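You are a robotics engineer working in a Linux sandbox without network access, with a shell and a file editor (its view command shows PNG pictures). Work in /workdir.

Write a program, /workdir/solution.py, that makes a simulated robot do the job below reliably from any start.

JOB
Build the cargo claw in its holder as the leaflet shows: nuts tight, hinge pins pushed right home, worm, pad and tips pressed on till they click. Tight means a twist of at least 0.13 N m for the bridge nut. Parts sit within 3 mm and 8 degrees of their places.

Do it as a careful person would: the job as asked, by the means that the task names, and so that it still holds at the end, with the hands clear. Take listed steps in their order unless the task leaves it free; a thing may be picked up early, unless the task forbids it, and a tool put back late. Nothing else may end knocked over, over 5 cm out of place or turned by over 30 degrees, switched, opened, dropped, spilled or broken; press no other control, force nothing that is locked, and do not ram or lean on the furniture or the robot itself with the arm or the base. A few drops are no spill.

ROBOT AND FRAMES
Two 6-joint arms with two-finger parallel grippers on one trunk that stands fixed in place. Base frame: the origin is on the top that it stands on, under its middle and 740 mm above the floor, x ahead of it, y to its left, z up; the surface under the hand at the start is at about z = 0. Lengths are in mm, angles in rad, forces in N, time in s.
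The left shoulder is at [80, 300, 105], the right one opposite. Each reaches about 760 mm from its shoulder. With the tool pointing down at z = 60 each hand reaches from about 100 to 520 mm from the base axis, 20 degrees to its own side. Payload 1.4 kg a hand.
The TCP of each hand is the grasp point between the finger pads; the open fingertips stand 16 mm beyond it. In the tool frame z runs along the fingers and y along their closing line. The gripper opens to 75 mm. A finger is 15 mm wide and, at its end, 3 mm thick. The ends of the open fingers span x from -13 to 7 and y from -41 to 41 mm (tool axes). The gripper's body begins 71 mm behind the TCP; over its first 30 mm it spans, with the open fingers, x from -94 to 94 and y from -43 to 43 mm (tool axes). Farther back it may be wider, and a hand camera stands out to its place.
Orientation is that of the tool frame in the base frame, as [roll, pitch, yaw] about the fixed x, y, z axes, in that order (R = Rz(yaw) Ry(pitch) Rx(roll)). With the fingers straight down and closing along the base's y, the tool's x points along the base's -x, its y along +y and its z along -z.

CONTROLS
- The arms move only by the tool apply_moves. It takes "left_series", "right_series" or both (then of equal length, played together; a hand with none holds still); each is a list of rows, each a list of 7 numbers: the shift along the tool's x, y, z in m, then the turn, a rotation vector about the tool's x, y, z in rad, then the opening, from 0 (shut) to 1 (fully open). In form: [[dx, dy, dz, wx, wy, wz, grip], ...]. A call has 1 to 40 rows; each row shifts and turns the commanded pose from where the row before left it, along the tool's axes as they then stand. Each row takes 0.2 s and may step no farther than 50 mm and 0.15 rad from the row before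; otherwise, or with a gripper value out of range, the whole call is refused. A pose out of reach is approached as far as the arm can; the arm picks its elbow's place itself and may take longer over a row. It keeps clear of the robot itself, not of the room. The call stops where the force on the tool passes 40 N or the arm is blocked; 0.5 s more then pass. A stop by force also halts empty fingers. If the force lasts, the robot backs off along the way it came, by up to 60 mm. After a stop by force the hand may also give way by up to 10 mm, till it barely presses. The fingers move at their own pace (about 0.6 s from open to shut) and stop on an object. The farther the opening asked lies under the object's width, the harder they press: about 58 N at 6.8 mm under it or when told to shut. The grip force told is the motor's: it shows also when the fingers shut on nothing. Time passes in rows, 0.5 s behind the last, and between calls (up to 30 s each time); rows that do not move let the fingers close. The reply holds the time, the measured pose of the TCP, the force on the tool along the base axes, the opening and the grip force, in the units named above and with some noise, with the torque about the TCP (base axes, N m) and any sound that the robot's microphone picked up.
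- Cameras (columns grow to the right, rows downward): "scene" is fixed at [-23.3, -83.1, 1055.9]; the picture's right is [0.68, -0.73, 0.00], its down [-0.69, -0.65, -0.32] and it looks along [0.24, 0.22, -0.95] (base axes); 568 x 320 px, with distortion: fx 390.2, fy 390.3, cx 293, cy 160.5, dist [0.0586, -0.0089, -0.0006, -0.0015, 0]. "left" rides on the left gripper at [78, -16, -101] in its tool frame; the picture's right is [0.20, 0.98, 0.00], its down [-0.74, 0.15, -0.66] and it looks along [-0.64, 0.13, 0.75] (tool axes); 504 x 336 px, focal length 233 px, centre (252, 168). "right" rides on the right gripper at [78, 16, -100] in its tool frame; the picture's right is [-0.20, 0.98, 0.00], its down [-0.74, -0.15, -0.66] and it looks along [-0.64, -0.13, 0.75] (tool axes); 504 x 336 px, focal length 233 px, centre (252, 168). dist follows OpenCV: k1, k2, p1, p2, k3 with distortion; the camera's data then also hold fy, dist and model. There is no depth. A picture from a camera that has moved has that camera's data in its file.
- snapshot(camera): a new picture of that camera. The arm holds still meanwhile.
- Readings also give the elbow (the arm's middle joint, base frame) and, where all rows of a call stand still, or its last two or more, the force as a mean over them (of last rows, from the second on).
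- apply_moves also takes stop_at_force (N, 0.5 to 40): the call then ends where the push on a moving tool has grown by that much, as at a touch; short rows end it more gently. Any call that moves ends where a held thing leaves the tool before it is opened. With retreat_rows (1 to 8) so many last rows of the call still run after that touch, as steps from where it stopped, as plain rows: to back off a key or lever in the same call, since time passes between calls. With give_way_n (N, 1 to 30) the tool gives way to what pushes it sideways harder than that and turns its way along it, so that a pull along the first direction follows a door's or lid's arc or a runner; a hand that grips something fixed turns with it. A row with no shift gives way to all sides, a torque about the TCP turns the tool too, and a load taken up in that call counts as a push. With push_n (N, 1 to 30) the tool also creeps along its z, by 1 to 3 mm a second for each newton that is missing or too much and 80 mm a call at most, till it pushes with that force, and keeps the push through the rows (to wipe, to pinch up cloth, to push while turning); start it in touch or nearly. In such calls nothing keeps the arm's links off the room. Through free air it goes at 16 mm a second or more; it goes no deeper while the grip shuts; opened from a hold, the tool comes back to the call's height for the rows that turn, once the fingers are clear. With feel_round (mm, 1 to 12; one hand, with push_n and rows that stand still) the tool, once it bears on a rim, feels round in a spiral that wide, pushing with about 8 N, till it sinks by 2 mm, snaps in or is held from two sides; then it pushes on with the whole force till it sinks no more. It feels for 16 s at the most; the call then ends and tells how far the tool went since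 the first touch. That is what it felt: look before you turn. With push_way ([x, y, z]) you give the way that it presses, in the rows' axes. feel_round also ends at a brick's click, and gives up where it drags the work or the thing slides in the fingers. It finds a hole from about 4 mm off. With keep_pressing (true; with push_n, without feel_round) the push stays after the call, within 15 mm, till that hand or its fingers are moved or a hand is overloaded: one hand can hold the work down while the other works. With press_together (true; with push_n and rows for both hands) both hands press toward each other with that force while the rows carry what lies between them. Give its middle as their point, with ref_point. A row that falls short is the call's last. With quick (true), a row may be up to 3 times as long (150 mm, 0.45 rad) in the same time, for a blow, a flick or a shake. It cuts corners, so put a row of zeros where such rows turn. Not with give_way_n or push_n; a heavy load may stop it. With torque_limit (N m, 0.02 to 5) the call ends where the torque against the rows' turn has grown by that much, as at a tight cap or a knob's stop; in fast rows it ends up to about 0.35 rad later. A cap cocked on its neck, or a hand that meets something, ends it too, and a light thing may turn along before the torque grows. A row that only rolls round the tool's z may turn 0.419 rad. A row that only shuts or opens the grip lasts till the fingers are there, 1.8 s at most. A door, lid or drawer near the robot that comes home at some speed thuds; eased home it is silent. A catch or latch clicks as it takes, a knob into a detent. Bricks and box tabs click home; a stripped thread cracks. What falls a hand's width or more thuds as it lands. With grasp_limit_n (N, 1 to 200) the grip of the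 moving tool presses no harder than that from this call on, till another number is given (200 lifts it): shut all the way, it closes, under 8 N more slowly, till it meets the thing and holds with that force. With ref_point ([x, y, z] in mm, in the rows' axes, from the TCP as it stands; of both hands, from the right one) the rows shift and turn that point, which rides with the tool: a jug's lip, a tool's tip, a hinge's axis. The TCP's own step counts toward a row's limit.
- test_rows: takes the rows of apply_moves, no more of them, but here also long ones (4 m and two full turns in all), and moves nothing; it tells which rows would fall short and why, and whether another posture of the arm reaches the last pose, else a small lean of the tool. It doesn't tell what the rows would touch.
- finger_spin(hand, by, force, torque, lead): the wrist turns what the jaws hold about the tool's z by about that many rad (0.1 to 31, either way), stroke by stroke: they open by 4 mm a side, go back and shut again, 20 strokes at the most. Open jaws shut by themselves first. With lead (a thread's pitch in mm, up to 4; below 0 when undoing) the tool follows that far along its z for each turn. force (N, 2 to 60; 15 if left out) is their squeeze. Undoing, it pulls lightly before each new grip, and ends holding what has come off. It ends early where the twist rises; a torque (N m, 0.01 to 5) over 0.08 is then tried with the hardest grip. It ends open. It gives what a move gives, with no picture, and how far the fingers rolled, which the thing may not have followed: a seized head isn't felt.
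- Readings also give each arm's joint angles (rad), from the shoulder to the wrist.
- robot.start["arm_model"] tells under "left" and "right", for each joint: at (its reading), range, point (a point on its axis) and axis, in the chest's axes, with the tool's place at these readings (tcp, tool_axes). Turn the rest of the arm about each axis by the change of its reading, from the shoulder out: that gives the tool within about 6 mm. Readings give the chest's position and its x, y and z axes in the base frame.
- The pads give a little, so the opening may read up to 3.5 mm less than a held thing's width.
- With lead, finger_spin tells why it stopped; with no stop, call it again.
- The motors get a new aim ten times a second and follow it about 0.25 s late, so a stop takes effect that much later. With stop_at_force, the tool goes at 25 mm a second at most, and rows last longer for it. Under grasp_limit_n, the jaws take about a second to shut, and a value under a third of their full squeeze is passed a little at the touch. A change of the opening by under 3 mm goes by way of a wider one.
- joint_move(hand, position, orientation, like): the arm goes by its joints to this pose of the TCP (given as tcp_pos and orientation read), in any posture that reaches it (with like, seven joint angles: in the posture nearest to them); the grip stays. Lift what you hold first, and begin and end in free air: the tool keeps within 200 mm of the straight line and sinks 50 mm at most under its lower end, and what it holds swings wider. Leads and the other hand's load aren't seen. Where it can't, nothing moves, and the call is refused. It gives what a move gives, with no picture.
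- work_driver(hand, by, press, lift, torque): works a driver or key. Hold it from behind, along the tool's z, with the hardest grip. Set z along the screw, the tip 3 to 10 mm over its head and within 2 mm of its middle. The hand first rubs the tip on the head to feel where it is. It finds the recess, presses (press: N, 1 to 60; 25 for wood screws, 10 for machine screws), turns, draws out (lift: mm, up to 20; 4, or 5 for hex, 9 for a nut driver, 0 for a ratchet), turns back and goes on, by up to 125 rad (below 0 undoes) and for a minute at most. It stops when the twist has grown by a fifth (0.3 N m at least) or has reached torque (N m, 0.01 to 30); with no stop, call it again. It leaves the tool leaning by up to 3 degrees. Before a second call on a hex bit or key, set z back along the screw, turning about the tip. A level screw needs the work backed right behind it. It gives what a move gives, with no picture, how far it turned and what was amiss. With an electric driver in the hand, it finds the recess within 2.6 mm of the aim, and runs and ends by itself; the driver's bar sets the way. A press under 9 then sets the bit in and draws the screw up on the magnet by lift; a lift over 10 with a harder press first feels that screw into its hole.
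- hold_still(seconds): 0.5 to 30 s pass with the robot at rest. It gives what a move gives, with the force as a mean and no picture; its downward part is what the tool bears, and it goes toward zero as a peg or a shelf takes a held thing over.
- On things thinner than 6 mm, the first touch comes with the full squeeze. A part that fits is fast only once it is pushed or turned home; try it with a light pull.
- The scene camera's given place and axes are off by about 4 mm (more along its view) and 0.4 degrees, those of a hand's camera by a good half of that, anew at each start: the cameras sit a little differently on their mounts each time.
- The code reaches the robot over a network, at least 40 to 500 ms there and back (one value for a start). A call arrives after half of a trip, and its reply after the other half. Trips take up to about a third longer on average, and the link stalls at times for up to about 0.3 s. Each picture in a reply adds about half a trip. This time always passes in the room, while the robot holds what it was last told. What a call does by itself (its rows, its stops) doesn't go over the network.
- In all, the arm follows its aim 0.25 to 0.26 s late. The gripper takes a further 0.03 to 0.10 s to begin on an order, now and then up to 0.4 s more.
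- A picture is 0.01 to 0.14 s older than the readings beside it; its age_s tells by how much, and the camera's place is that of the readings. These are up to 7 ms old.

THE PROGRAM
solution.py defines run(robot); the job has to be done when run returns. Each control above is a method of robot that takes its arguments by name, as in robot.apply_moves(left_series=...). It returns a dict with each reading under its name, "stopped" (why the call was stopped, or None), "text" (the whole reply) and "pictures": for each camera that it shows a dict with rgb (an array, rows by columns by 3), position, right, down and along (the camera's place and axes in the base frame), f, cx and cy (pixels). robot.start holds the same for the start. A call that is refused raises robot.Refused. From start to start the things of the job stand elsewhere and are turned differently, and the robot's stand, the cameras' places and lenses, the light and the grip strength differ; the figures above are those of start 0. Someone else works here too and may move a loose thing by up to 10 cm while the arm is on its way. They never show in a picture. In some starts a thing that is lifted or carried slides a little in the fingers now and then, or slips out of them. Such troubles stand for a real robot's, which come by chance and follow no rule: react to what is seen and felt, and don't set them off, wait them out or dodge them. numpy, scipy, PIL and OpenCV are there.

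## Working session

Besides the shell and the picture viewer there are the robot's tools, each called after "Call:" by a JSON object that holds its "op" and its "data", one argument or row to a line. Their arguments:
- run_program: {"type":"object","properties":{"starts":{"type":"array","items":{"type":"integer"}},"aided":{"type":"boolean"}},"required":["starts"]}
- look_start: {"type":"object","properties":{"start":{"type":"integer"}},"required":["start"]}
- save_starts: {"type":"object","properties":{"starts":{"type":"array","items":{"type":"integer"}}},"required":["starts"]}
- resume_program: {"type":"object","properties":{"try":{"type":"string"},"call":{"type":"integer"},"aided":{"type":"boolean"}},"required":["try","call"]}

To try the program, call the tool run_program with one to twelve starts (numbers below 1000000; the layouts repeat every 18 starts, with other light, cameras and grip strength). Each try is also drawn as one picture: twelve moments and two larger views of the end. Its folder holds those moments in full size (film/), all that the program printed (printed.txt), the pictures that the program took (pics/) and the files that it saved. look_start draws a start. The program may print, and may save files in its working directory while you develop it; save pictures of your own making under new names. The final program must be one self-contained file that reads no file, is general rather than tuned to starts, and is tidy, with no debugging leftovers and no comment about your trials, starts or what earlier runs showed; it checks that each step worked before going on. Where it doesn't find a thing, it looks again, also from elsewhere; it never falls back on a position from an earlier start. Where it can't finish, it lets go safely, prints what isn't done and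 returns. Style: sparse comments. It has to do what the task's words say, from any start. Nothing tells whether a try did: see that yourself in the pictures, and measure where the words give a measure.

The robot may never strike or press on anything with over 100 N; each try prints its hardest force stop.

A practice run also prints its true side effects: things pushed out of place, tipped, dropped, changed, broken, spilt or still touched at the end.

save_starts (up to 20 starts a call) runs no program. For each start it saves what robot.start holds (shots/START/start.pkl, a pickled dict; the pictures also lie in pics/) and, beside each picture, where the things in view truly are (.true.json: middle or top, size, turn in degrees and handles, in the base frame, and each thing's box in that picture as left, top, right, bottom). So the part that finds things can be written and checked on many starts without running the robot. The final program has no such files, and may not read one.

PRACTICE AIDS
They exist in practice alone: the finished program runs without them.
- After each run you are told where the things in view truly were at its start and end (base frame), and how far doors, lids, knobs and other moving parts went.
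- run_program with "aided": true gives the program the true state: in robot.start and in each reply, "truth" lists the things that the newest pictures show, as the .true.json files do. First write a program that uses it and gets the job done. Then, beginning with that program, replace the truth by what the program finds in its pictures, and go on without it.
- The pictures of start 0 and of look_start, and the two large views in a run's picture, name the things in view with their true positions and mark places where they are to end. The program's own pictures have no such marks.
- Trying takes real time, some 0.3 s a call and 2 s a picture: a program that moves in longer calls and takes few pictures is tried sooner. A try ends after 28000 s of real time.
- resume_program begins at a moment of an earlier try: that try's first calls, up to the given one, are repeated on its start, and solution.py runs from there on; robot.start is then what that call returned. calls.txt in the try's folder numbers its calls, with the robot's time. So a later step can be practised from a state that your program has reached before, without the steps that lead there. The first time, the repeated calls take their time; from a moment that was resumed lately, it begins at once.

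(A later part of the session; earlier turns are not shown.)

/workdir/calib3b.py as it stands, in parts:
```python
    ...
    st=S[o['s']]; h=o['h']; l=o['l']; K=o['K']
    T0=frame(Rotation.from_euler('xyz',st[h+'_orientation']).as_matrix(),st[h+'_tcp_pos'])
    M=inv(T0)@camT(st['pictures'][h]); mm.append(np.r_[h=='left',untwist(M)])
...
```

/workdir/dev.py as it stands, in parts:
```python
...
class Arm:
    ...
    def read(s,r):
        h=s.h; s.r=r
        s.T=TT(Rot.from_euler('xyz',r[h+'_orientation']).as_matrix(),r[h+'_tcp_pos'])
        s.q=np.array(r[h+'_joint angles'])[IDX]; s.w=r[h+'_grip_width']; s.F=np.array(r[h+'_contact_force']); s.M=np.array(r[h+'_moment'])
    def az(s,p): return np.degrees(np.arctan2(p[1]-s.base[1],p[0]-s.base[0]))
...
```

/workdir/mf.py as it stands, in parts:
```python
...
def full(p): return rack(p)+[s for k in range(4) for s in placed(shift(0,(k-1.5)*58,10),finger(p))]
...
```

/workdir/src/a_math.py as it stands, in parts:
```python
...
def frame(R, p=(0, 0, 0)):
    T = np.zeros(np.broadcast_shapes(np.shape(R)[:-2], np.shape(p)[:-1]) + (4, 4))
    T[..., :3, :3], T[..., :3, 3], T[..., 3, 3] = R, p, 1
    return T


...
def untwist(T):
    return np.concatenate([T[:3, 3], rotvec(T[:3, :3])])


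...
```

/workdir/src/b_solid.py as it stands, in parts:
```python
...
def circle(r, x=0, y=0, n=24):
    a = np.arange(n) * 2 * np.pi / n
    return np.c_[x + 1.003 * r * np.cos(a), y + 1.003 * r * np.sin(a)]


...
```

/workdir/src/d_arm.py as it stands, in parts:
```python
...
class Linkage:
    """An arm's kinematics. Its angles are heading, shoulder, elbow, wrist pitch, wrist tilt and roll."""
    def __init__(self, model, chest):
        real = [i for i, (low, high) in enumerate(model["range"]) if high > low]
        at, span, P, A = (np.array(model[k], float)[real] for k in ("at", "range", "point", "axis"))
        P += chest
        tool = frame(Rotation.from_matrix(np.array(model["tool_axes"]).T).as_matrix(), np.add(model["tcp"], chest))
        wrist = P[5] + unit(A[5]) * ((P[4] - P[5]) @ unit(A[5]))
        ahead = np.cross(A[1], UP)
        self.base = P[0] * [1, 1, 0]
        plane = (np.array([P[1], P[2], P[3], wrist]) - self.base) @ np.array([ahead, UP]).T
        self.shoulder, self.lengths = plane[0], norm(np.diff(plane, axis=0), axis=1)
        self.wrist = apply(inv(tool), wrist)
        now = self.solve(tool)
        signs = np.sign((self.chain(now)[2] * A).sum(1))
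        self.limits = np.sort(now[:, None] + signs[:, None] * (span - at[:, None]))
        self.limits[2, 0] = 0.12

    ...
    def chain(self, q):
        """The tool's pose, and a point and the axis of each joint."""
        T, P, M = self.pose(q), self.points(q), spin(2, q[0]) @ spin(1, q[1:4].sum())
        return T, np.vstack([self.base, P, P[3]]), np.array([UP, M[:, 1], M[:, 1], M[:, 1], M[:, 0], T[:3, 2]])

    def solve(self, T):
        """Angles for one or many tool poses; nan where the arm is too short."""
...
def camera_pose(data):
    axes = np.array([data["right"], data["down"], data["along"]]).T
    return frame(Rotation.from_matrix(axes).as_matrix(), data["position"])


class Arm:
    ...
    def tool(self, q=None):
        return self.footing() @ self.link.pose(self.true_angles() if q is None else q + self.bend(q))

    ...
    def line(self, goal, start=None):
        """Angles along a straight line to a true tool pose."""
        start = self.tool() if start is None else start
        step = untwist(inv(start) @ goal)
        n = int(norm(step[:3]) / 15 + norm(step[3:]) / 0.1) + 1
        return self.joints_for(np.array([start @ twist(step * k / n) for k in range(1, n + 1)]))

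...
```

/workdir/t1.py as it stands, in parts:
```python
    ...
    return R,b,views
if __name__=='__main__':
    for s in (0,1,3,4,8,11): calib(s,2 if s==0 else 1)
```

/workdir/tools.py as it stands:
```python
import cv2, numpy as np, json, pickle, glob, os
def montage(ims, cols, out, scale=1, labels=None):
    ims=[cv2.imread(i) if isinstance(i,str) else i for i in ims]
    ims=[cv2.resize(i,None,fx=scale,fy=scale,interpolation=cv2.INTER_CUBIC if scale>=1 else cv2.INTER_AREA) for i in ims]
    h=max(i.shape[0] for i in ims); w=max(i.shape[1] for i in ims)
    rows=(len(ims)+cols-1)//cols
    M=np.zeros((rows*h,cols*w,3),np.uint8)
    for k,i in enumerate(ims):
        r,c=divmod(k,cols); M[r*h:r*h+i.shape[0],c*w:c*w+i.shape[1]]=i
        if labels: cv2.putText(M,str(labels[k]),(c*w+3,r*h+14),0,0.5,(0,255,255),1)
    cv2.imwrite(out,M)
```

```bash
cd /workdir && cat > an2.py <<'E'
from lib import *
import glob
np.set_printoptions(precision=2,suppress=True,linewidth=190)
def load(s):
    m,D=pickle.load(open(f'runs/016_start{s}/d.pkl','rb')); return {n:Linkage(m[n],np.array([0,0,105.])) for n in m},m,D
def pose(d,n): return frame(Rotation.from_euler('xyz',d[n+'_orientation']).as_matrix(),d[n+'_tcp_pos'])
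if __name__=='__main__':
  E=[];JJ=[];CAM=[]
  for s in (0,5,13,4,9,8):
    L,m,D=load(s)
    for i,n in enumerate(L):
        l=L[n]; M=m[n]; at=np.delete(M['at'],2); tool=frame(Rotation.from_matrix(np.array(M['tool_axes']).T).as_matrix(),np.add(M['tcp'],[0,0,105])); q0=l.solve(tool)
        sg=np.sign((l.chain(q0)[2]*np.delete(M['axis'],2,0)).sum(1))
        e=[]
        for tag,k,aims,d in D:
            if n+'_tcp_pos' not in d: continue
            q=q0+sg*(np.delete(d[n+'_joint angles'],2)-at); e.append(untwist(inv(l.pose(q))@pose(d,n)))
        e=np.array(e)*[1,1,1,1e3,1e3,1e3]
        print(s,n,'first',e[0],'A mean',e[4:60].mean(0),'sd',e[4:60].std(0),'B mean',e[-60:].mean(0))
        sn=[camera_pose(d['cams'][n]) for tag,k,a,d in D if tag=='snap' and n in d['cams']]
        CAM+= [untwist(inv(sn[0])@x)*[1,1,1,1e3,1e3,1e3] for x in sn[1:]]
        r=[d for tag,k,a,d in D[:12] if tag=='rest']
        E+=[untwist(inv(pose(r[1],n))@pose(r[2],n))*[1,1,1,1e3,1e3,1e3]]; JJ+=[np.delete(np.subtract(r[1][n+'_joint angles'],r[2][n+'_joint angles']),2)*1e3]
  print('cam',np.std(CAM,0)/1.41,'pose',np.std(E,0)/1.41,'joints',np.std(JJ,0)/1.41)
  print([ (k,v) for tag,n,a,d in D if tag=='snap' for k,v in d.items()][:5])
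  print(np.diff([d['clock'] for t,k,a,d in D if 'clock' in d])[:20])
E
python an2.py
```

```text
0 left first [-0.4   0.03 -0.25  0.89 -0.6   0.43] A mean [-0.07  0.    0.09  0.01  0.3  -0.05] sd [0.2  0.22 0.21 0.99 1.15 1.01] B mean [ 0.01 -0.03  0.08 -0.01 -0.01 -0.18]
0 right first [ 0.26 -0.16 -0.13 -0.95  1.4   0.53] A mean [-0.08  0.12 -0.03  0.07  0.04 -0.05] sd [0.27 0.21 0.21 1.14 0.92 1.  ] B mean [ 0.    0.08 -0.04 -0.06 -0.01 -0.08]
5 left first [-0.12 -0.24 -0.   -0.1   1.45 -0.76] A mean [-0.04  0.04  0.03 -0.2  -0.01 -0.12] sd [0.28 0.21 0.27 0.98 1.1  1.13] B mean [ 0.07  0.12  0.02  0.11  0.22 -0.08]
5 right first [ 0.03  0.13  0.01 -0.96  0.53  0.51] A mean [-0.01  0.05 -0.04 -0.01  0.11 -0.22] sd [0.19 0.22 0.2  0.81 1.03 0.96] B mean [ 0.06 -0.06 -0.02  0.38  0.24 -0.01]
13 left first [-0.1  -0.16  0.46 -0.23  0.56 -0.57] A mean [ 0.05  0.01 -0.04 -0.07  0.13 -0.16] sd [0.23 0.22 0.23 0.84 0.94 0.86] B mean [-0.09  0.05 -0.09  0.16 -0.04 -0.01]
13 right first [-0.15  0.09  0.18 -0.95  0.48 -1.46] A mean [ 0.03  0.   -0.02 -0.11  0.16 -0.34] sd [0.22 0.18 0.21 0.96 0.95 1.16] B mean [ 0.02  0.07  0.07 -0.42  0.23  0.01]
4 left first [-0.15 -0.11 -0.18  0.82 -1.57  0.42] A mean [-0.06 -0.1  -0.09  0.13 -0.08 -0.02] sd [0.23 0.22 0.22 1.12 0.92 1.05] B mean [-0.2  -0.05 -0.06  0.03 -0.47 -0.17]
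4 right first [ 0.26  0.31  0.03 -0.81  1.61 -0.48] A mean [-0.06 -0.05  0.1   0.05  0.25  0.17] sd [0.19 0.19 0.16 0.88 0.71 1.09] B mean [-0.02 -0.06  0.07  0.01  0.04 -0.07]
9 left first [ 0.24 -0.19 -0.06 -0.08 -0.52  0.41] A mean [-0.02  0.1   0.07 -0.22 -0.01 -0.18] sd [0.25 0.28 0.27 1.1  0.97 0.99] B mean [-0.05  0.09  0.03  0.17 -0.21  0.01]
9 right first [ 0.19  0.19  0.28 -0.87  2.37 -1.35] A mean [-0.04 -0.04  0.08  0.3   0.22 -0.05] sd [0.25 0.21 0.23 0.9  1.29 0.82] B mean [-0.04  0.03  0.03  0.03  0.06  0.05]
8 left first [-0.08 -0.08  0.23 -0.29  0.34  0.32] A mean [ 0.02 -0.05 -0.02  0.23  0.01  0.13] sd [0.24 0.2  0.22 0.88 1.18 1.05] B mean [-0.05 -0.06  0.04  0.26 -0.11  0.15]
8 right first [ 0.02  0.18  0.21  0.04 -0.38 -0.44] A mean [-0.    0.03 -0.03 -0.4   0.52  0.12] sd [0.21 0.17 0.18 0.89 0.99 1.08] B mean [ 0.06 -0.   -0.05  0.1   0.46 -0.28]
cam [0.03 0.05 0.03 0.06 0.07 0.06] pose [0.03 0.03 0.04 0.27 0.26 0.39] joints [0.39 0.   0.39 0.   0.   0.  ]
[('stopped', None), ('text', 'taken'), ('taken', ''), ('cams', {'left': {'position': array([215.7, 224.7, 264. ]), 'right': array([-0.44,  0.81, -0.38]), 'down': array([0.48, 0.57, 0.67]), 'along': array([ 0.76,  0.11, -0.64]), 'f': 233.2, 'cx': 252.0, 'cy': 168.0, 'age_s': 0.043}}), ('stopped', None)]
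[9.9 1.  1.  3.9 1.2 1.2 1.2 1.3 1.2 1.2 1.3 1.2 1.2 1.3 1.2 1.3 1.2 1.2 1.2 1.6]
```

```bash
cd /workdir && cat > an3.py <<'E'
from an2 import *
K=np.array([1,1,1,1e3,1e3,1e3]); R=[]
for s in (0,5,13,4,9,8):
    L,m,D=load(s)
    for i,n in enumerate(L):
        l=L[n]; M=m[n]; at=np.delete(M['at'],2); tool=frame(Rotation.from_matrix(np.array(M['tool_axes']).T).as_matrix(),np.add(M['tcp'],[0,0,105])); q0=l.solve(tool)
        sg=np.sign((l.chain(q0)[2]*np.delete(M['axis'],2,0)).sum(1)); Q=lambda d:q0+sg*(np.delete(d[n+'_joint angles'],2)-at)
        C0=camera_pose(D[0][3]['cams'][n]); C1=[camera_pose(d['cams'][n]) for tag,k,a,d in D if tag=='snap' and n in d['cams']][0]; r=D[3][3]
        a=untwist(tool.T*0+inv(C1@inv(inv(tool)@C0))@pose(r,n))*K; b=untwist(inv(C1@inv(inv(pose(D[0][3],n))@C0))@pose(r,n))*K; c=untwist(inv(C1@inv(inv(tool)@C0))@l.pose(Q(r)))*K
        R.append((a,b,c)); print(s,n,a,b,c)
print(np.sqrt((np.array(R)**2).mean(0)))
E
python an3.py
```

```text
0 left [-0.13  0.19  0.25 -0.21 -0.7  -0.94] [ 0.17  0.19  0.15 -0.67 -0.87 -0.95] [-0.42 -0.17  0.03  1.02 -0.53  0.98]
0 right [ 0.26  0.2  -0.51 -0.07 -0.54  0.08] [ 0.16  0.2  -0.61  0.11 -1.74  0.06] [ 0.97  0.27 -0.43 -1.17 -0.79  2.95]
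5 left [-0.41 -0.06  0.04 -1.04  0.1  -0.72] [-0.21  0.04  0.24 -0.53 -0.52 -0.82] [-0.57  0.05 -0.19 -0.78 -0.47 -0.61]
5 right [-0.12 -0.19 -0.23  0.66 -0.12  0.19] [-0.12 -0.19 -0.03  0.68 -0.23 -0.08] [-0.34 -0.33 -0.02  1.42 -0.59 -0.23]
13 left [-1.12 -0.12  0.09  2.33 -1.73 -1.34] [-1.22 -0.02 -0.11  2.84 -2.13 -2.03] [-1.28  0.24 -0.02  1.25 -2.96 -0.9 ]
13 right [-0.54 -0.6  -0.45  1.28 -0.09 -0.16] [-0.44 -0.6  -0.55  2.34 -0.77  0.14] [-0.64 -0.79 -0.05  2.51 -0.45  1.28]
4 left [ 0.06  0.39  0.43 -0.37  0.93 -0.08] [ 0.06  0.4   0.43 -1.27  1.42 -0.07] [ 0.31  0.22  0.44 -0.38  0.78 -1.39]
4 right [-0.71  0.62 -0.18  0.2   0.54 -1.31] [-0.71  0.62 -0.28  0.61 -0.44 -0.81] [-0.38  0.37 -0.33 -0.19  0.43 -1.57]
9 left [-0.52  0.69  0.23 -0.53  0.52  0.44] [-0.52  0.79  0.23 -0.44  0.96  0.05] [-0.29  0.48  0.6   0.85  1.03 -1.01]
9 right [ 0.16 -0.07 -0.16  0.35  0.66  0.22] [ 0.26 -0.08 -0.16  0.32  0.55  0.36] [ 0.06 -0.04 -0.04  0.13 -0.04  0.73]
8 left [-0.34  0.06 -0.08  0.    0.77 -0.08] [-0.24  0.16 -0.18  0.82  1.08 -0.67] [ 0.08  0.17 -0.33 -0.76 -0.03 -0.79]
8 right [-0.21  0.63  0.08 -1.53  0.71 -0.24] [-0.31  0.73 -0.02 -1.07  0.73 -0.14] [ 0.06  0.62 -0.04 -0.45  0.41 -0.24]
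[[0.48 0.4  0.27 0.98 0.75 0.66]
 [0.48 0.43 0.31 1.25 1.09 0.76]
 [0.57 0.38 0.29 1.1  1.02 1.27]]
```

```bash
cd /workdir && cat > an4.py <<'E'
from an2 import *
import matplotlib
E
python -c "import matplotlib" 2>&1; cat > an4.py <<'E'
from an2 import *
def series(s):
    L,m,D=load(s); out=[]
    for i,n in enumerate(L):
        l=L[n]; M=m[n]; at=np.delete(M['at'],2); tool=frame(Rotation.from_matrix(np.array(M['tool_axes']).T).as_matrix(),np.add(M['tcp'],[0,0,105])); q0=l.solve(tool)
        sg=np.sign((l.chain(q0)[2]*np.delete(M['axis'],2,0)).sum(1))
        R=[(tag,k,a[i],q0+sg*(np.delete(d[n+'_joint angles'],2)-at),l.solve(pose(d,n)),np.array(d[n+'_contact_force']),np.array(d[n+'_moment'])) for tag,k,a,d in D if tag not in('snap','start')]
        h=len(R)//2; out+=[(s,n,l,R[:h]),(s,n,l,R[h:])]
    return out
if __name__=='__main__':
    S=series(0)+series(5)[:2]
    im=np.full((6*170,6*250,3),255,np.uint8)
    for c,(s,n,l,R) in enumerate(S):
        st=[r for r in R if r[0]=='stair']; A=np.array([r[2] for r in st]); Q=np.array([r[3] for r in st]); o=A[4]
        for j in range(6):
            k=[9,3,3,4.5,4.5,4.5][j]*1000; x0,y0=j*250+125,c*170+85
            cv2.line(im,(x0-120,y0),(x0+120,y0),(200,200,200)); cv2.line(im,(x0,y0-80),(x0,y0+80),(200,200,200))
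            P=np.c_[x0+(A[:,j]-o[j])*k,y0-(Q[:,j]-o[j])*k].astype(np.int32); cv2.polylines(im,[P],False,(200,0,0))
            for p in P: cv2.circle(im,tuple(int(v) for v in p),2,(0,0,200),-1)
        cv2.putText(im,'%d %s r%.0f'%(s,n,norm(l.pose(o)[:2,3]-l.base[:2])),(2,c*170+14),0,0.45,(0,0,0))
    cv2.imwrite('v/a.png',im)
E
python an4.py
```

```text
Traceback (most recent call last):
  File "<string>", line 1, in <module>
    import matplotlib
ModuleNotFoundError: No module named 'matplotlib'
```

View /workdir/v/a.png

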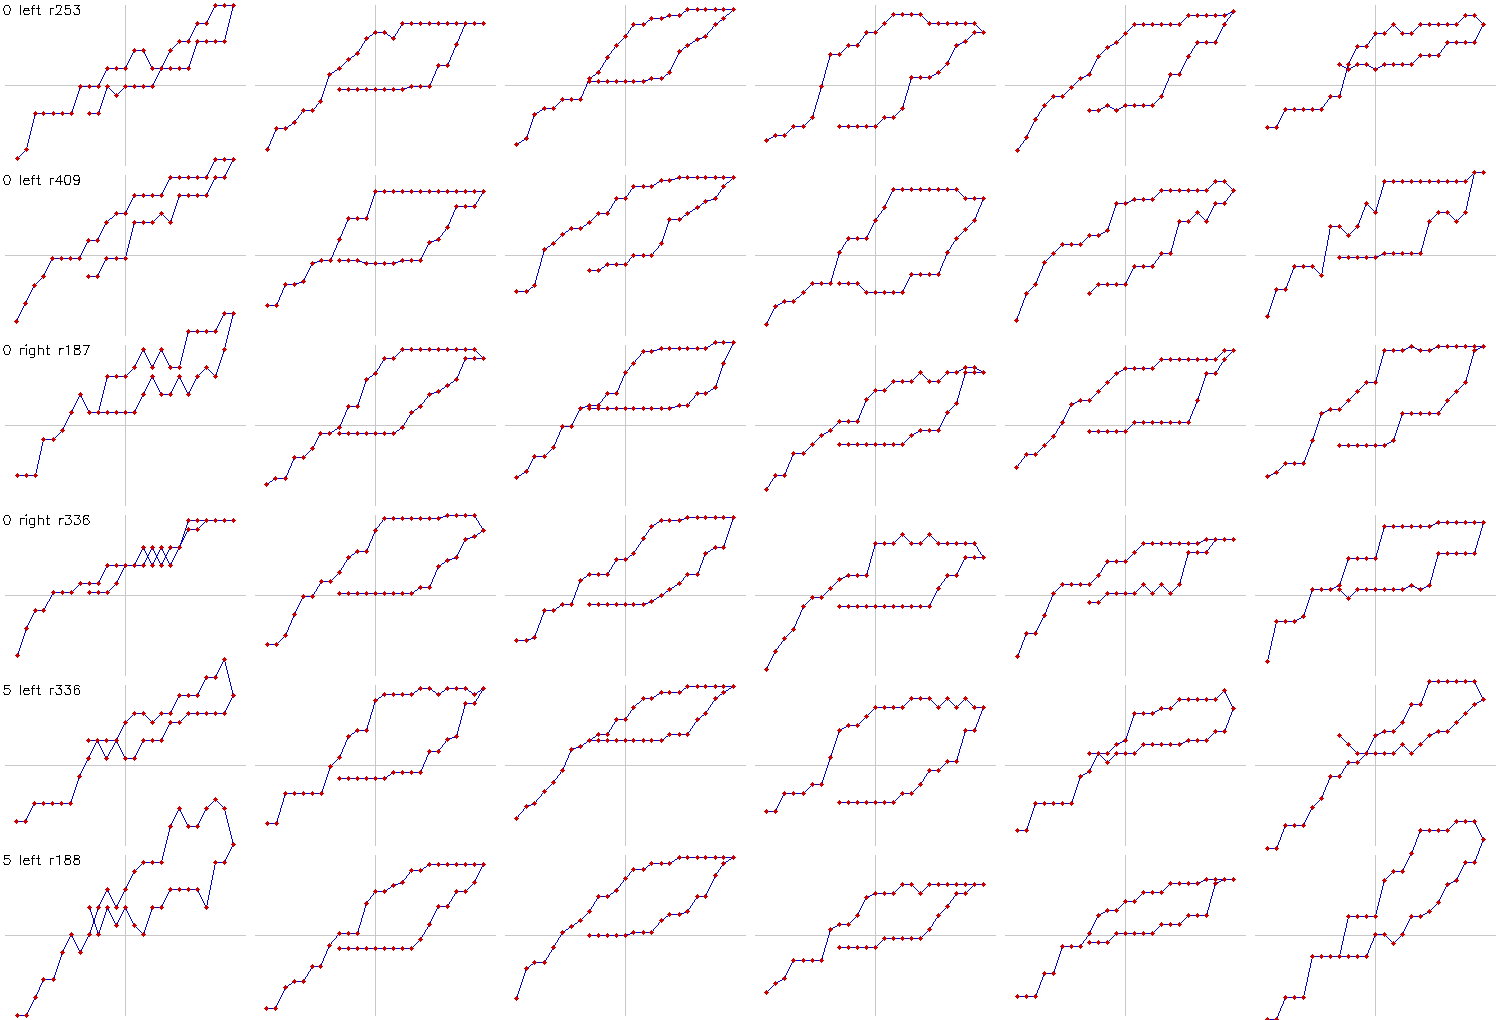

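```bash
cd /workdir && cat > an5.py <<'E'
from an4 import *
np.set_printoptions(precision=1,suppress=True,linewidth=190)
S=sum([series(s) for s in (0,5,13,4,9,8)],[])
sett={1:[],2:[],3:[]}; res=[]; stair=[]
for s,n,l,R in S:
    J=[(R[i-1],R[i],R[i+1]) for i in range(len(R)) if R[i][0]=='jump']
    for a,b,c in J: sett[b[1]].append((c[3]-b[3])*np.sign(b[2]-a[3])*1e3)
    lag=np.array([(c[2]-c[3])*1e3 for a,b,c in J]); mv=np.array([(c[3]-a[3])*1e3 for a,b,c in J])
    up=np.nanmean(np.where(mv>2.5,lag,np.nan),0); dn=np.nanmean(np.where(mv<-2.5,lag,np.nan),0)
    res+=list(np.where(mv>2.5,lag-up,np.where(mv<-2.5,lag-dn,np.nan)))
    st=[r for r in R if r[0]=='stair']; L=np.array([r[2]-r[3] for r in st])*1e3; q=st[4][3]
    stair.append(np.r_[L[12:17].std(0),L[-10:].std(0)])
    print(s,n[0],'r%.0f'%norm(l.pose(q)[:2,3]-l.base[:2]),l.load(q)[1:4],'jump up',up,'dn',dn,'| stair up',L[13:17].mean(0),'dn',L[-10:].mean(0))
for k in sett: print(k,np.mean(sett[k],0),np.std(sett[k],0))
print('scatter',np.nanstd(res,0)*1.1,'stair',np.mean(stair,0))
E
python an5.py 2>/dev/null
```

```text
0 l r255 [4.3 5.5 0.4] jump up [ 4.5 10.8  8.6 11.3 10.8 10. ] dn [ -4.5 -12.  -19.8  -4.9 -11.1 -11.5] | stair up [ 4.6 12.7 10.6 10.6  8.8 10.5] dn [ -4.4 -15.7 -15.4 -11.1 -11.6 -10.3]
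0 l r411 [7.2 6.  0.9] jump up [ 1.8 16.2  2.3 15.4  7.8 12.7] dn [ -3.3 -16.3 -16.5 -10.3 -11.6 -11.8] | stair up [ 1.9 14.  10.3 13.6  9.9  7.6] dn [ -5.8 -17.4 -24.4  -7.9 -13.5 -12.6]
0 r r186 [3.2 5.1 0. ] jump up [ 3.  11.6 12.  11.5 10.1  8.2] dn [ -3.8  -9.9   nan  -7.2 -13.5  -9.2] | stair up [ 2.4 11.  13.6 11.   7.5  8.3] dn [ -6.2 -14.1 -18.3  -9.4 -14.4 -11.4]
0 r r337 [5.8 5.8 0.6] jump up [ 1.8 14.3 10.8 13.7 10.2 12.3] dn [ -2.8 -17.8 -16.  -13.4 -10.1 -10.2] | stair up [ 2.3 13.6 13.6 13.6  9.4 10.1] dn [ -6.5 -19.9 -18.3 -10.9 -12.9 -12.6]
5 l r336 [5.7 5.8 0.6] jump up [ 2.9 17.5  8.  12.  14.8 11.1] dn [ -2.6 -15.2 -20.7 -12.6 -10.3  -4.7] | stair up [ 4.3 12.5  9.  13.8 12.8  8.8] dn [ -4.3 -15.  -19.4 -12.   -7.7  -5.1]
5 l r189 [3.2 5.1 0. ] jump up [ 2.2 12.2 10.5 12.9 11.   6.1] dn [ -6.9 -11.3 -17.4  -9.3 -11.9  -9.6] | stair up [ 3.2 14.  11.  10.8 10.9  4.5] dn [ -3.9 -10.4 -19.8  -9.9  -8.9  -5.6]
5 r r253 [4.3 5.5 0.4] jump up [ 2.  10.8 14.4 12.   9.5  8.8] dn [ -3.8 -15.  -16.8 -10.5 -12.1 -10.1] | stair up [ 4.4 14.9  7.7 15.1  8.8 10.1] dn [ -3.6 -18.4 -17.2 -12.2 -12.1  -6.7]
5 r r411 [7.2 6.  0.9] jump up [ 2.9 20.2  2.7 12.5 15.1 11.5] dn [ -3.9 -18.7 -18.1 -11.7  -8.1  -7.4] | stair up [ 7.1 16.2  7.  11.  13.8 13.1] dn [ -4.  -23.2 -16.3 -17.1  -9.4 -10.1]
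13 l r339 [5.6 5.8 0.6] jump up [ 3.2  9.5 14.4 11.4  8.5  8.6] dn [ -3.8 -17.1 -12.7 -18.   -8.1  -7.3] | stair up [ 4.7 14.1 12.2 15.3  6.1  6.4] dn [ -6.6 -19.1 -11.3 -15.5  -7.2  -8.7]
13 l r187 [3.3 5.1 0. ] jump up [ 2.9  8.9 15.3  9.3  7.5 10.5] dn [ -6.7 -10.4  -4.5 -12.6  -9.8  -4.9] | stair up [ 6.1 14.   8.1 11.5  8.3 10.8] dn [ -5.1 -13.2 -12.5 -14.3  -8.4  -6.4]
13 r r261 [4.2 5.5 0.4] jump up [ 3.3 11.9  9.7 12.   8.5  7.6] dn [ -4.5  -9.5 -14.8 -17.6 -13.5  -6.3] | stair up [ 5.3 13.7  8.9 17.8  9.7  6.3] dn [ -8.3 -11.5 -21.6 -11.5 -15.9 -13.1]
13 r r417 [7.3 6.  0.9] jump up [ 4.7 15.2  9.5 16.1  8.9  8.5] dn [ -6.7 -21.6 -17.   -8.9 -14.  -10.5] | stair up [ 5.9 21.  10.4 16.8 10.9  8.5] dn [ -6.3 -20.1 -20.  -11.9 -14.1 -10.7]
4 l r268 [4.2 5.5 0.4] jump up [ 3.3 16.3  5.4 13.9 11.1 13.5] dn [  0.2 -14.1   nan  -6.6  -8.1  -7.3] | stair up [ 5.5 16.  11.6  9.2 12.   9.5] dn [ -3.3 -17.1 -19.5 -11.5  -8.9 -11.9]
4 l r423 [7.2 6.  0.9] jump up [ 4.3 17.7  8.9 10.5 12.8  8.5] dn [ -6.3 -18.1 -21.9 -10.4  -9.7  -9.4] | stair up [ 3.7 18.6  9.  13.2 12.4  9.2] dn [ -6.2 -23.9 -16.  -17.1  -8.5 -13.8]
4 r r202 [3.3 5.1 0. ] jump up [ 1.8  9.6 12.   9.1 11.2  5.6] dn [ -8.3 -12.8 -12.9 -13.7 -13.4 -11.1] | stair up [ 4.4 15.3  5.1 16.3 11.2  7.1] dn [ -7.2  -8.6 -19.7 -10.1 -16.8  -9.3]
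4 r r338 [5.7 5.8 0.6] jump up [ 5.9 15.4  7.4 13.6 10.3 10.2] dn [ -3.1 -16.8 -17.9 -13.5 -11.3 -10.1] | stair up [ 3.5 15.5 11.7 12.5  7.6  5.2] dn [ -8.3 -14.3 -21.  -13.3 -11.5 -12.8]
9 l r342 [5.7 5.8 0.6] jump up [ 0.5 15.1 15.  14.   9.3  8.6] dn [ -4.9 -18.1 -19.4 -15.4 -10.6  -9.1] | stair up [ 6.5 16.3  7.3 16.5  9.9 11.8] dn [ -6.9 -20.1 -18.2 -15.8 -12.5 -12. ]
9 l r171 [3.3 5.1 0. ] jump up [ 1.4 11.6  5.7  8.3 11.   7.8] dn [ -4.5 -13.7 -16.5 -11.2  -8.  -12.4] | stair up [ 7.  13.1 11.3 10.1 11.  12.1] dn [ -5.7 -13.1 -15.8 -14.4  -9.9  -9.5]
9 r r249 [4.1 5.5 0.4] jump up [ 0.1  9.3 15.9  9.9  9.8  6.4] dn [ -5.4 -15.3 -15.9 -18.1 -10.  -14.8] | stair up [ 4.3 11.6 12.6 13.  12.8  9.7] dn [ -4.6 -14.7 -16.6 -14.2  -8.   -9.3]
9 r r431 [7.3 6.  0.9] jump up [ 3.9 18.9  5.7 12.7 10.7  8.9] dn [ -4.1 -16.8 -14.9 -12.4  -9.5 -11.9] | stair up [ 5.2 15.5 10.  15.  10.7 10.6] dn [ -7.6 -21.1 -16.2 -17.5 -11.8 -13.6]
8 l r258 [4.2 5.5 0.4] jump up [ 5.2 11.1 14.5  4.  12.9 12.8] dn [ -2.2 -11.7 -14.3 -14.9  -9.1  -8.4] | stair up [ 5.8 16.   9.1 15.  10.5  7.6] dn [ -6.  -16.1 -17.7 -14.5 -10.6  -9.6]
8 l r419 [7.3 6.  0.9] jump up [ 3.7 21.6 10.2 10.6  7.1  9.6] dn [ -4.1 -17.1 -18.7 -12.5 -10.7  -8.5] | stair up [ 5.5 20.3  8.6 11.4 10.8 12.5] dn [ -5.8 -21.6 -17.4 -18.5  -8.9  -8.9]
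8 r r178 [3.3 5.1 0. ] jump up [ 4.2  8.8 13.3  8.2 10.8  7.3] dn [ -4.2  -8.6 -16.3 -12.6 -10.4 -13.6] | stair up [ 2.8  9.3 14.4  8.4 10.1  7.5] dn [ -6.7 -12.8 -17.3 -10.4  -8.8  -8.9]
8 r r334 [5.8 5.8 0.6] jump up [11.5 13.2 12.6 14.6 12.2 13.1] dn [ -3.1 -15.7 -23.  -12.2  -8.6  -5.5] | stair up [ 7.7 11.9 12.1 13.4 11.1 14.1] dn [ -3.2 -14.2 -20.3 -11.7  -7.9  -9. ]
1 [0.5 2.4 1.6 2.4 1.8 2.8] [1.1 2.5 2.  2.5 1.9 2.1]
2 [0.4 0.6 0.4 0.9 0.8 1.2] [1.2 1.4 0.8 1.3 1.2 1.6]
3 [0.1 0.2 0.6 0.4 0.3 0.4] [0.5 0.6 1.1 0.9 0.7 0.9]
scatter [2.6 3.7 5.4 3.1 2.5 3.4] stair [1.1 2.1 1.9 1.5 1.3 1.8 1.5 2.2 2.5 2.  1.8 2.1]
```

```bash
cd /workdir && cat v.py; sed -n '/^MOVE 202/,/aligned 0/p' runs/015_start13/log.txt | grep -E "#|slid" | cut -c1-120; sed -n '/^MOVE 173/,/aligned 0/p' runs/015_start0/log.txt | grep -E "#|slid" | cut -c1-120
```

```text
"v.py run idx,idx,.. [zoom]: pictures with fitted outlines about the held part"
from lib import *
d=glob.glob('runs/'+sys.argv[1])[0]; R=pickle.load(open(d+'/rec.pkl','rb')); r0=float(sys.argv[3]) if len(sys.argv)>3 else 70; ims=[]
for i in sys.argv[2].split(','):
    plain=i.endswith('p'); i=int(i.rstrip('p')); r=R[i]; pic=pic_of(r); F=r.get('fits',[])
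    F0=[f for f in F if f[0]!='holder']
    c=pic.project(apply(F0[0][1],KINDS[F0[0][0]].middle)) if F0 and r0<160 else pic.centre
    im=draw(pic,[] if plain else [(f[3],f[4]) for f in F],190/r0,(c[0]-r0,c[1]-r0,2*r0,2*r0))[:378,:378].copy() if r0<160 else draw(pic,[] if plain else [(f[3],f[4]) for f in F],1.5)
    cv2.putText(im,str(i),(5,20),0,0.7,(0,0,255),2); ims.append(im)
n=min(len(ims),4 if r0<160 else 2)
while len(ims)%n: ims.append(0*ims[0])
cv2.imwrite('v/a.png',np.vstack([np.hstack(ims[k:k+n]) for k in range(0,len(ims),n)]))
    #41 worm:0.70/1.1 
    #42 worm:0.65/1.7 
    #43 worm:0.65/2.5 
    #44 worm:0.61/2.8 
    #45 worm:0.66/3.0 [ 4.87  0.09 10.8 ]
    #46 worm:0.64/1.5 [ 4.76  0.15 10.89]
    #47 worm:0.50/1.4 holder:0.72/1.7 servo:0.56/2.0 [ 4.68  0.09 10.86]
    #48 worm:0.54/2.0! holder:0.71/1.5 servo:0.48/1.7 [ 4.68  0.09 10.85]
    #49 worm:0.56/1.5 holder:0.71/1.4 servo:0.54/1.0 [ 4.62  0.04 10.89]
    #50 worm:0.55/3.0 holder:0.71/1.6 servo:0.52/1.3 [ 1.16 -0.08  1.92]
    slid [-3.84  0.6  10.53  8.67  7.64  0.04] [np.float64(0.55), np.float64(0.54), np.float64(0.55)]
    #51 worm:0.47/1.8 holder:0.69/1.4 servo:0.54/2.0 [ 2.19 -0.24  0.39]
    #52 worm:0.41/3.1 holder:0.67/2.0 servo:0.59/2.1 [0.42 0.01 2.95]
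    #40 servo:0.82/2.1 
    #41 servo:0.80/3.3 
    #42 servo:0.80/3.5 
    #43 servo:0.80/2.6 
    #44 servo:0.81/1.5 [ 15.04 -10.11  35.62]
    #45 servo:0.81/0.8 [ 15.01 -10.07  35.62]
    #46 servo:0.75/0.9 holder:0.75/1.3 [ 14.88 -10.03  35.69]
    #47 servo:0.60/2.2 holder:0.73/2.8 [19.93 -8.76 32.8 ]
    slid [-6.33  1.22  0.96  1.71  8.51  1.71] [np.float64(0.59), np.float64(0.6), np.float64(0.61)]
    #48 servo:0.59/3.0 holder:0.70/2.5 [17.29 -9.03 33.75]
    #49 servo:0.59/2.7 holder:0.72/1.4 [18.26 -9.28 33.26]
    #50 servo:0.58/1.5 holder:0.71/1.2 [18.53 -9.15 33.17]
    #51 servo:0.60/0.6 holder:0.71/0.7 [18.5  -9.11 33.09]
```

```bash
cd /workdir && python v.py 015_start13 46p,49p,49,50 55 && cp v/a.png v/b.png && python v.py 015_start0 45p,47p,46,47 75 && python -c "
import cv2,numpy as np
cv2.imwrite('v/a.png',np.vstack([cv2.imread('v/b.png'),cv2.imread('v/a.png')]))"
```

```text
(no output)
```

View /workdir/v/a.png

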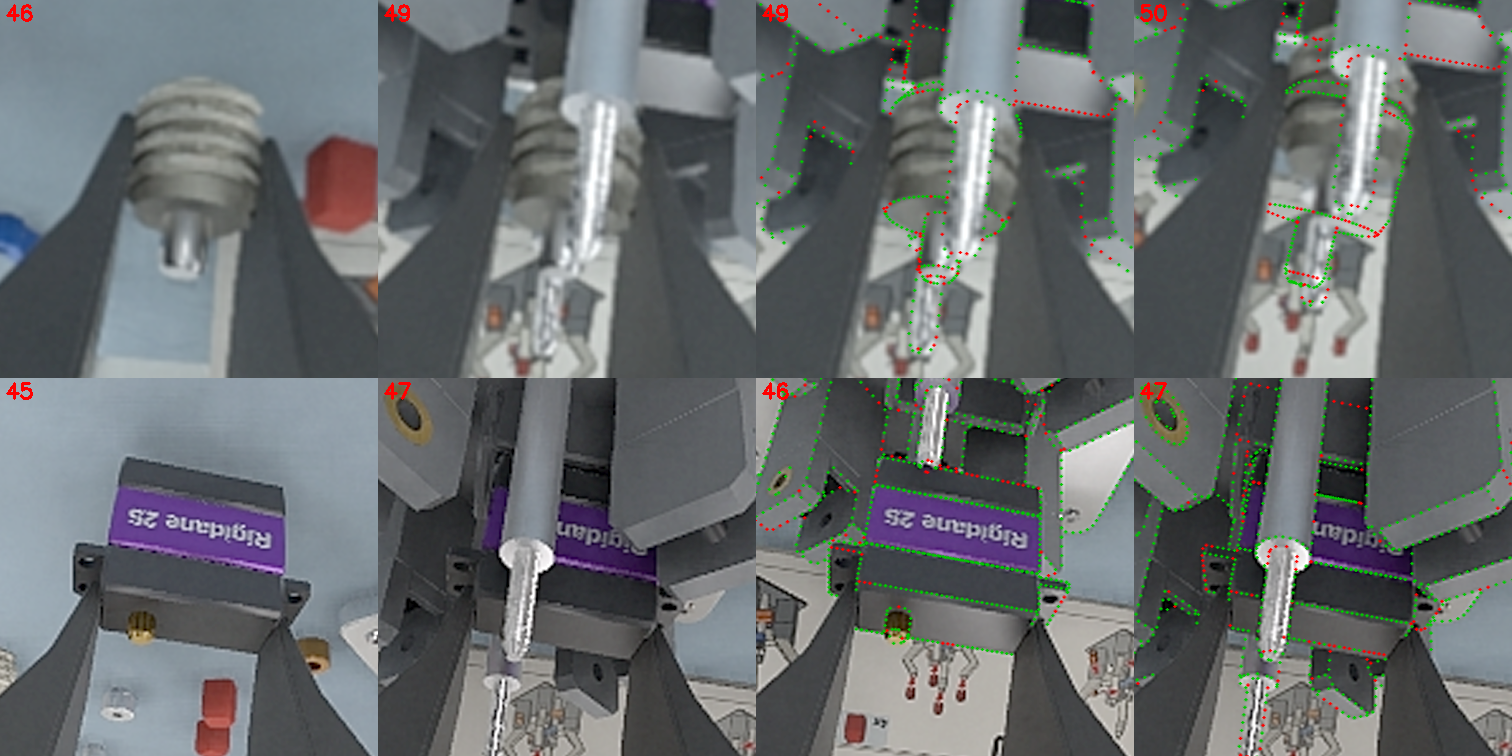

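```bash
cd /workdir && sed -n '712,722p;770,790p' runs/015_start5/log.txt | cut -c1-200; grep -n "slid" runs/015_start5/log.txt runs/015_start7/log.txt | cut -c1-140 | head -20; grep -c . runs/015_start5/log.txt; grep -h -o "heard[^']*" runs/01*/log.txt | sort | uniq -c; sed -n '/^MOVE 2247/,/CHECK/p' runs/015_start5/log.txt | grep -v -E "nudge|#|align \(" | cut -c1-150 | head -30
```

```text
    #178 servo:0.62/2.1 bush:0.00/0.0! worm:0.84/0.2 nut:0.83/1.2 nut:0.63/3.4 bridge:0.74/2.5 holder:0.75/3.6 
      nudge 3.7 [  0.   10.3   0.  -12.8  -8.8   8.8] [ 4.2 16.5  7.3 -9.6 -8.9 10.4]
      nudge 3.8 [  0.  -11.5   0.  -12.5   0.    0. ] [  1.9 -10.3  -5.7  -7.6   2.5  -0.8]
  stroke 1075 1.58 [ 0.04 -0.01  0.08] [2.  1.6 0.8] 16.0 13.4 [{'centre': [298.0, -17.0, 95.0], 'yaw': 62.0, 'foot_top_z': [88.0, 102.0]}]
    #179 servo:0.66/1.6 bush:0.00/0.0! worm:0.84/0.4 nut:0.83/1.2 nut:0.67/2.8 bridge:0.74/3.7 holder:0.72/6.0! 
      nudge 4.4 [  0.    9.5   0.  -14.7 -13.5   0. ] [  3.1  16.8   3.3 -11.9 -14.    2.7]
      nudge 2.8 [ 0.  -9.7  0.  -7.8  0.   0. ] [ 1.7 -6.  -3.2 -7.1  2.4 -0.4]
    NOTE right ['stopped in row 29 (right hand): the held thing left the tool; the commanded pose is now the measured one']
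  stroke 1098 1.74 [-0.01 -0.01  0.  ] [-0.2  0.6 -0.5] 0.0 8.1 [{'centre': [299.0, -16.0, 95.0], 'yaw': 59.0, 'foot_top_z': [88.0, 102.0]}]
    #180 servo:0.61/1.5 bush:0.00/0.0! worm:0.84/0.8 nut:0.84/0.9 nut:0.62/1.7 bridge:0.72/2.9 holder:0.74/4.9! 
      nudge 3.6 [  0.    0.    0.   -6.2 -21.1   0. ] [  1.2  -2.3   6.5 -21.3 -18.1   4. ]
  stroke 1414 1.86 [ 0.05 -0.06  0.09] [0.1 1.2 1. ] 16.2 14.5 [{'centre': [299.0, -16.0, 95.0], 'yaw': 44.0, 'foot_top_z': [88.0, 102.0]}]
    #193 servo:0.60/1.3 bush:0.00/0.0! worm:0.85/0.9 nut:0.83/1.0 nut:0.63/0.9 bridge:0.75/3.5 holder:0.71/5.9! 
      nudge 4.9 [11.8 12.7  0.   7.5  0.  17. ] [11.3 26.3 -6.7 25.4 -2.3 19.4]
      nudge 4.2 [  0.  -10.8   0.  -15.6  -7.4   0. ] [ -5.4  -4.  -11.   -3.5 -11.4  -1.1]
  stroke 1439 1.73 [ 0.04 -0.02  0.06] [1.4 1.5 1.1] 16.2 14.8 [{'centre': [299.0, -16.0, 95.0], 'yaw': 43.0, 'foot_top_z': [88.0, 102.0]}]
    #194 servo:0.62/1.4 bush:0.00/0.0! worm:0.86/0.3 nut:0.83/0.7 nut:0.61/1.8 bridge:0.74/3.4 holder:0.73/5.7! 
      nudge 5.2 [10.6 16.9  0.   5.9  0.  22.1] [ 9.2 21.8  2.7 15.5 -1.5 16.9]
      nudge 4.3 [  0.   -8.5   0.  -16.8 -10.4   0. ] [ -4.  -12.   -5.6 -15.5  -7.4  -0.9]
    NOTE right ['stopped in row 25 (right hand): the held thing left the tool; the commanded pose is now the measured one']
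  stroke 1460 1.39 [-0.02 -0.01  0.04] [ 1.2 -0.2  0.7] 0.0 39.3 [{'centre': [299.0, -16.0, 95.0], 'yaw': 43.0, 'foot_top_z': [88.0, 102.0]}]
    #195 servo:0.64/1.6 bush:0.00/0.0! worm:0.87/0.3 nut:0.83/1.9 nut:0.64/2.1 bridge:0.74/1.2 holder:0.75/3.4 
      nudge 2.2 [  4.8   5.3   0.    0.    0.  -14.7] [  9.4  -1.    6.6  -6.   -1.5 -12.6]
  stroke 1486 1.14 [-0.09  0.02  0.45] [2.  2.5 1.7] 15.5 51.7 [{'centre': [298.0, -17.0, 95.0], 'yaw': 12.0, 'foot_top_z': [88.0, 102.0]}]
CHECKPOINT 884 1499.0 cpu 66
TIGHTEN 1499 right lean 5 222
  travel right [10.0]
    #196 nut:0.83/2.0 
      nudge 1.3 [-4.9  7.4  0.   0.   0.   0. ] [-2.   9.8  5.4 -2.5  2.8  2. ]
    #197 nut:0.82/1.8 
      nudge 2.5 [ 0.   0.   9.  -6.2 -3.5  0. ] [ 4.5 -3.3  9.5 -8.  -5.2  5.1]
    #198 nut:0.79/2.0 
runs/015_start5/log.txt:80:    slid [-0.66  4.06  1.38  1.84  0.84  1.27] [np.float64(0.6), np.float64(0.6), np.float64(0.6)]
runs/015_start5/log.txt:109:    slid [ 2.97 -1.08  0.01 -0.98 -4.08  2.31] [np.float64(0.52), np.float64(0.59)]
runs/015_start5/log.txt:388:    slid [-0.83  7.24 -0.11  2.9   0.42  0.92] [np.float64(0.6), np.float64(0.62), np.float64(0.62)]
runs/015_start5/log.txt:937:    slid [ 3.45  0.25 -3.98  0.18 -5.07 -0.28] [np.float64(0.6), np.float64(0.72)]
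2341
      9 heard: snap
      1 heard: thud
MOVE 2247 finger left 3.9 [205. 165.  50.] -> [294.  16.  52.] lean 10 [11.  0. 42.] [ 0.    0.   74.85]
  travel right [1.0, 20.0]
  travel left [10.0]
  closed [-0.06  0.32 -0.33 -1.15 -0.32  0.36] 11.1 52.1 [0.4 0.4 0.2]
  carry 1.4 [-0.91  0.35  1.    1.58 -0.05 -0.09] [ 1.   1.   1.   2.5  5.  10.  10.  10.  20.  20. ] [ 0.    0.   75.58]
  travel left [10.0]
  aligned 0 25.85941565846523 [-0.24 -0.09 -0.  ] blind -0.14 [-0.7  0.2 -0.2]
  went (np.float64(19.729831105404646), array([-0.83,  0.57,  0.  ])) [ 0.6  0.4 -0.1]
  shove 3.5 (np.float64(14.662183941066012), array([-2.09,  2.25,  0.  ])) [ 0.1 -0.2  0.7] 0
  drive (np.float64(10.335273604609915), array([-1.63,  2.02,  0.  ])) [ 0.4 -0.1  0.7]
  drive (np.float64(5.518854690876095), array([-1.91,  2.72,  0.  ])) [ 0.8 -1.1  1.1]
  drive (np.float64(7.192053445620978), array([-1.23,  0.59,  0.  ])) [ 0.5 -2.   6.8]
  shove 3 (np.float64(6.273514437061463), array([-1.94,  1.59,  0.  ])) [-0.2 -0.7  5.6] 0
  home (np.float64(5.591182458412135), array([-2.13,  2.67,  0.  ]))
  aligned 1 24.637443923235494 [-0.14 -0.07 -0.  ] blind -0.07 [-0.6  0.4 -0.3]
  went (np.float64(20.1711582109805), array([ 0.2 , -0.55, -0.  ])) [-0.2  0.3  1.2]
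  shove 3.5 (np.float64(15.9671066035111), array([-1.88,  1.44,  0.  ])) [0.7 0.5 0.6] 0
  drive (np.float64(9.614809332228836), array([-2.22,  2.02,  0.  ])) [ 0.6 -1.  -0.2]
  drive (np.float64(6.369471773136176), array([-2.56,  2.1 ,  0.  ])) [ 0.1 -0.2  4.6]
  drive (np.float64(6.572891414071246), array([-1.47,  1.86,  0.  ])) [ 1.4 -0.3  5.5]
  shove 3 (np.float64(5.13540236453395), array([-2.78,  3.01,  0.  ])) [0.1 1.2 3.5] 0
  home (np.float64(5.5683114251756205), array([-2.39,  2.93,  0.  ]))
  aligned 2 25.37094384983626 [0.37 0.22 0.  ] blind 0.16 [-0.4 -0.6 -0.4]
  went (np.float64(21.2127682259828), array([ 1.16, -0.76, -0.  ])) [-0.5 -0.3  0.3]
  shove 3.5 (np.float64(15.955962408665181), array([-0.98,  1.25,  0.  ])) [-0.6  0.5  0. ] 0
  drive (np.float64(12.132290496129512), array([-0.56,  0.85,  0.  ])) [0.4 0.  0.1]
  drive (np.float64(8.1181848023137), array([-0.24,  0.49,  0.  ])) [ 0.8 -0.1  0.9]
  drive (np.float64(6.723925084298865), array([ 0.56, -0.05,  0.  ])) [ 1.5 -1.1  4.3]
  shove 3 (np.float64(6.456730294916786), array([-0.16,  0.53,  0.  ])) [0.4 0.  5. ] 0
  home (np.float64(5.712335349220674), array([-0.27,  1.14,  0.  ]))
```

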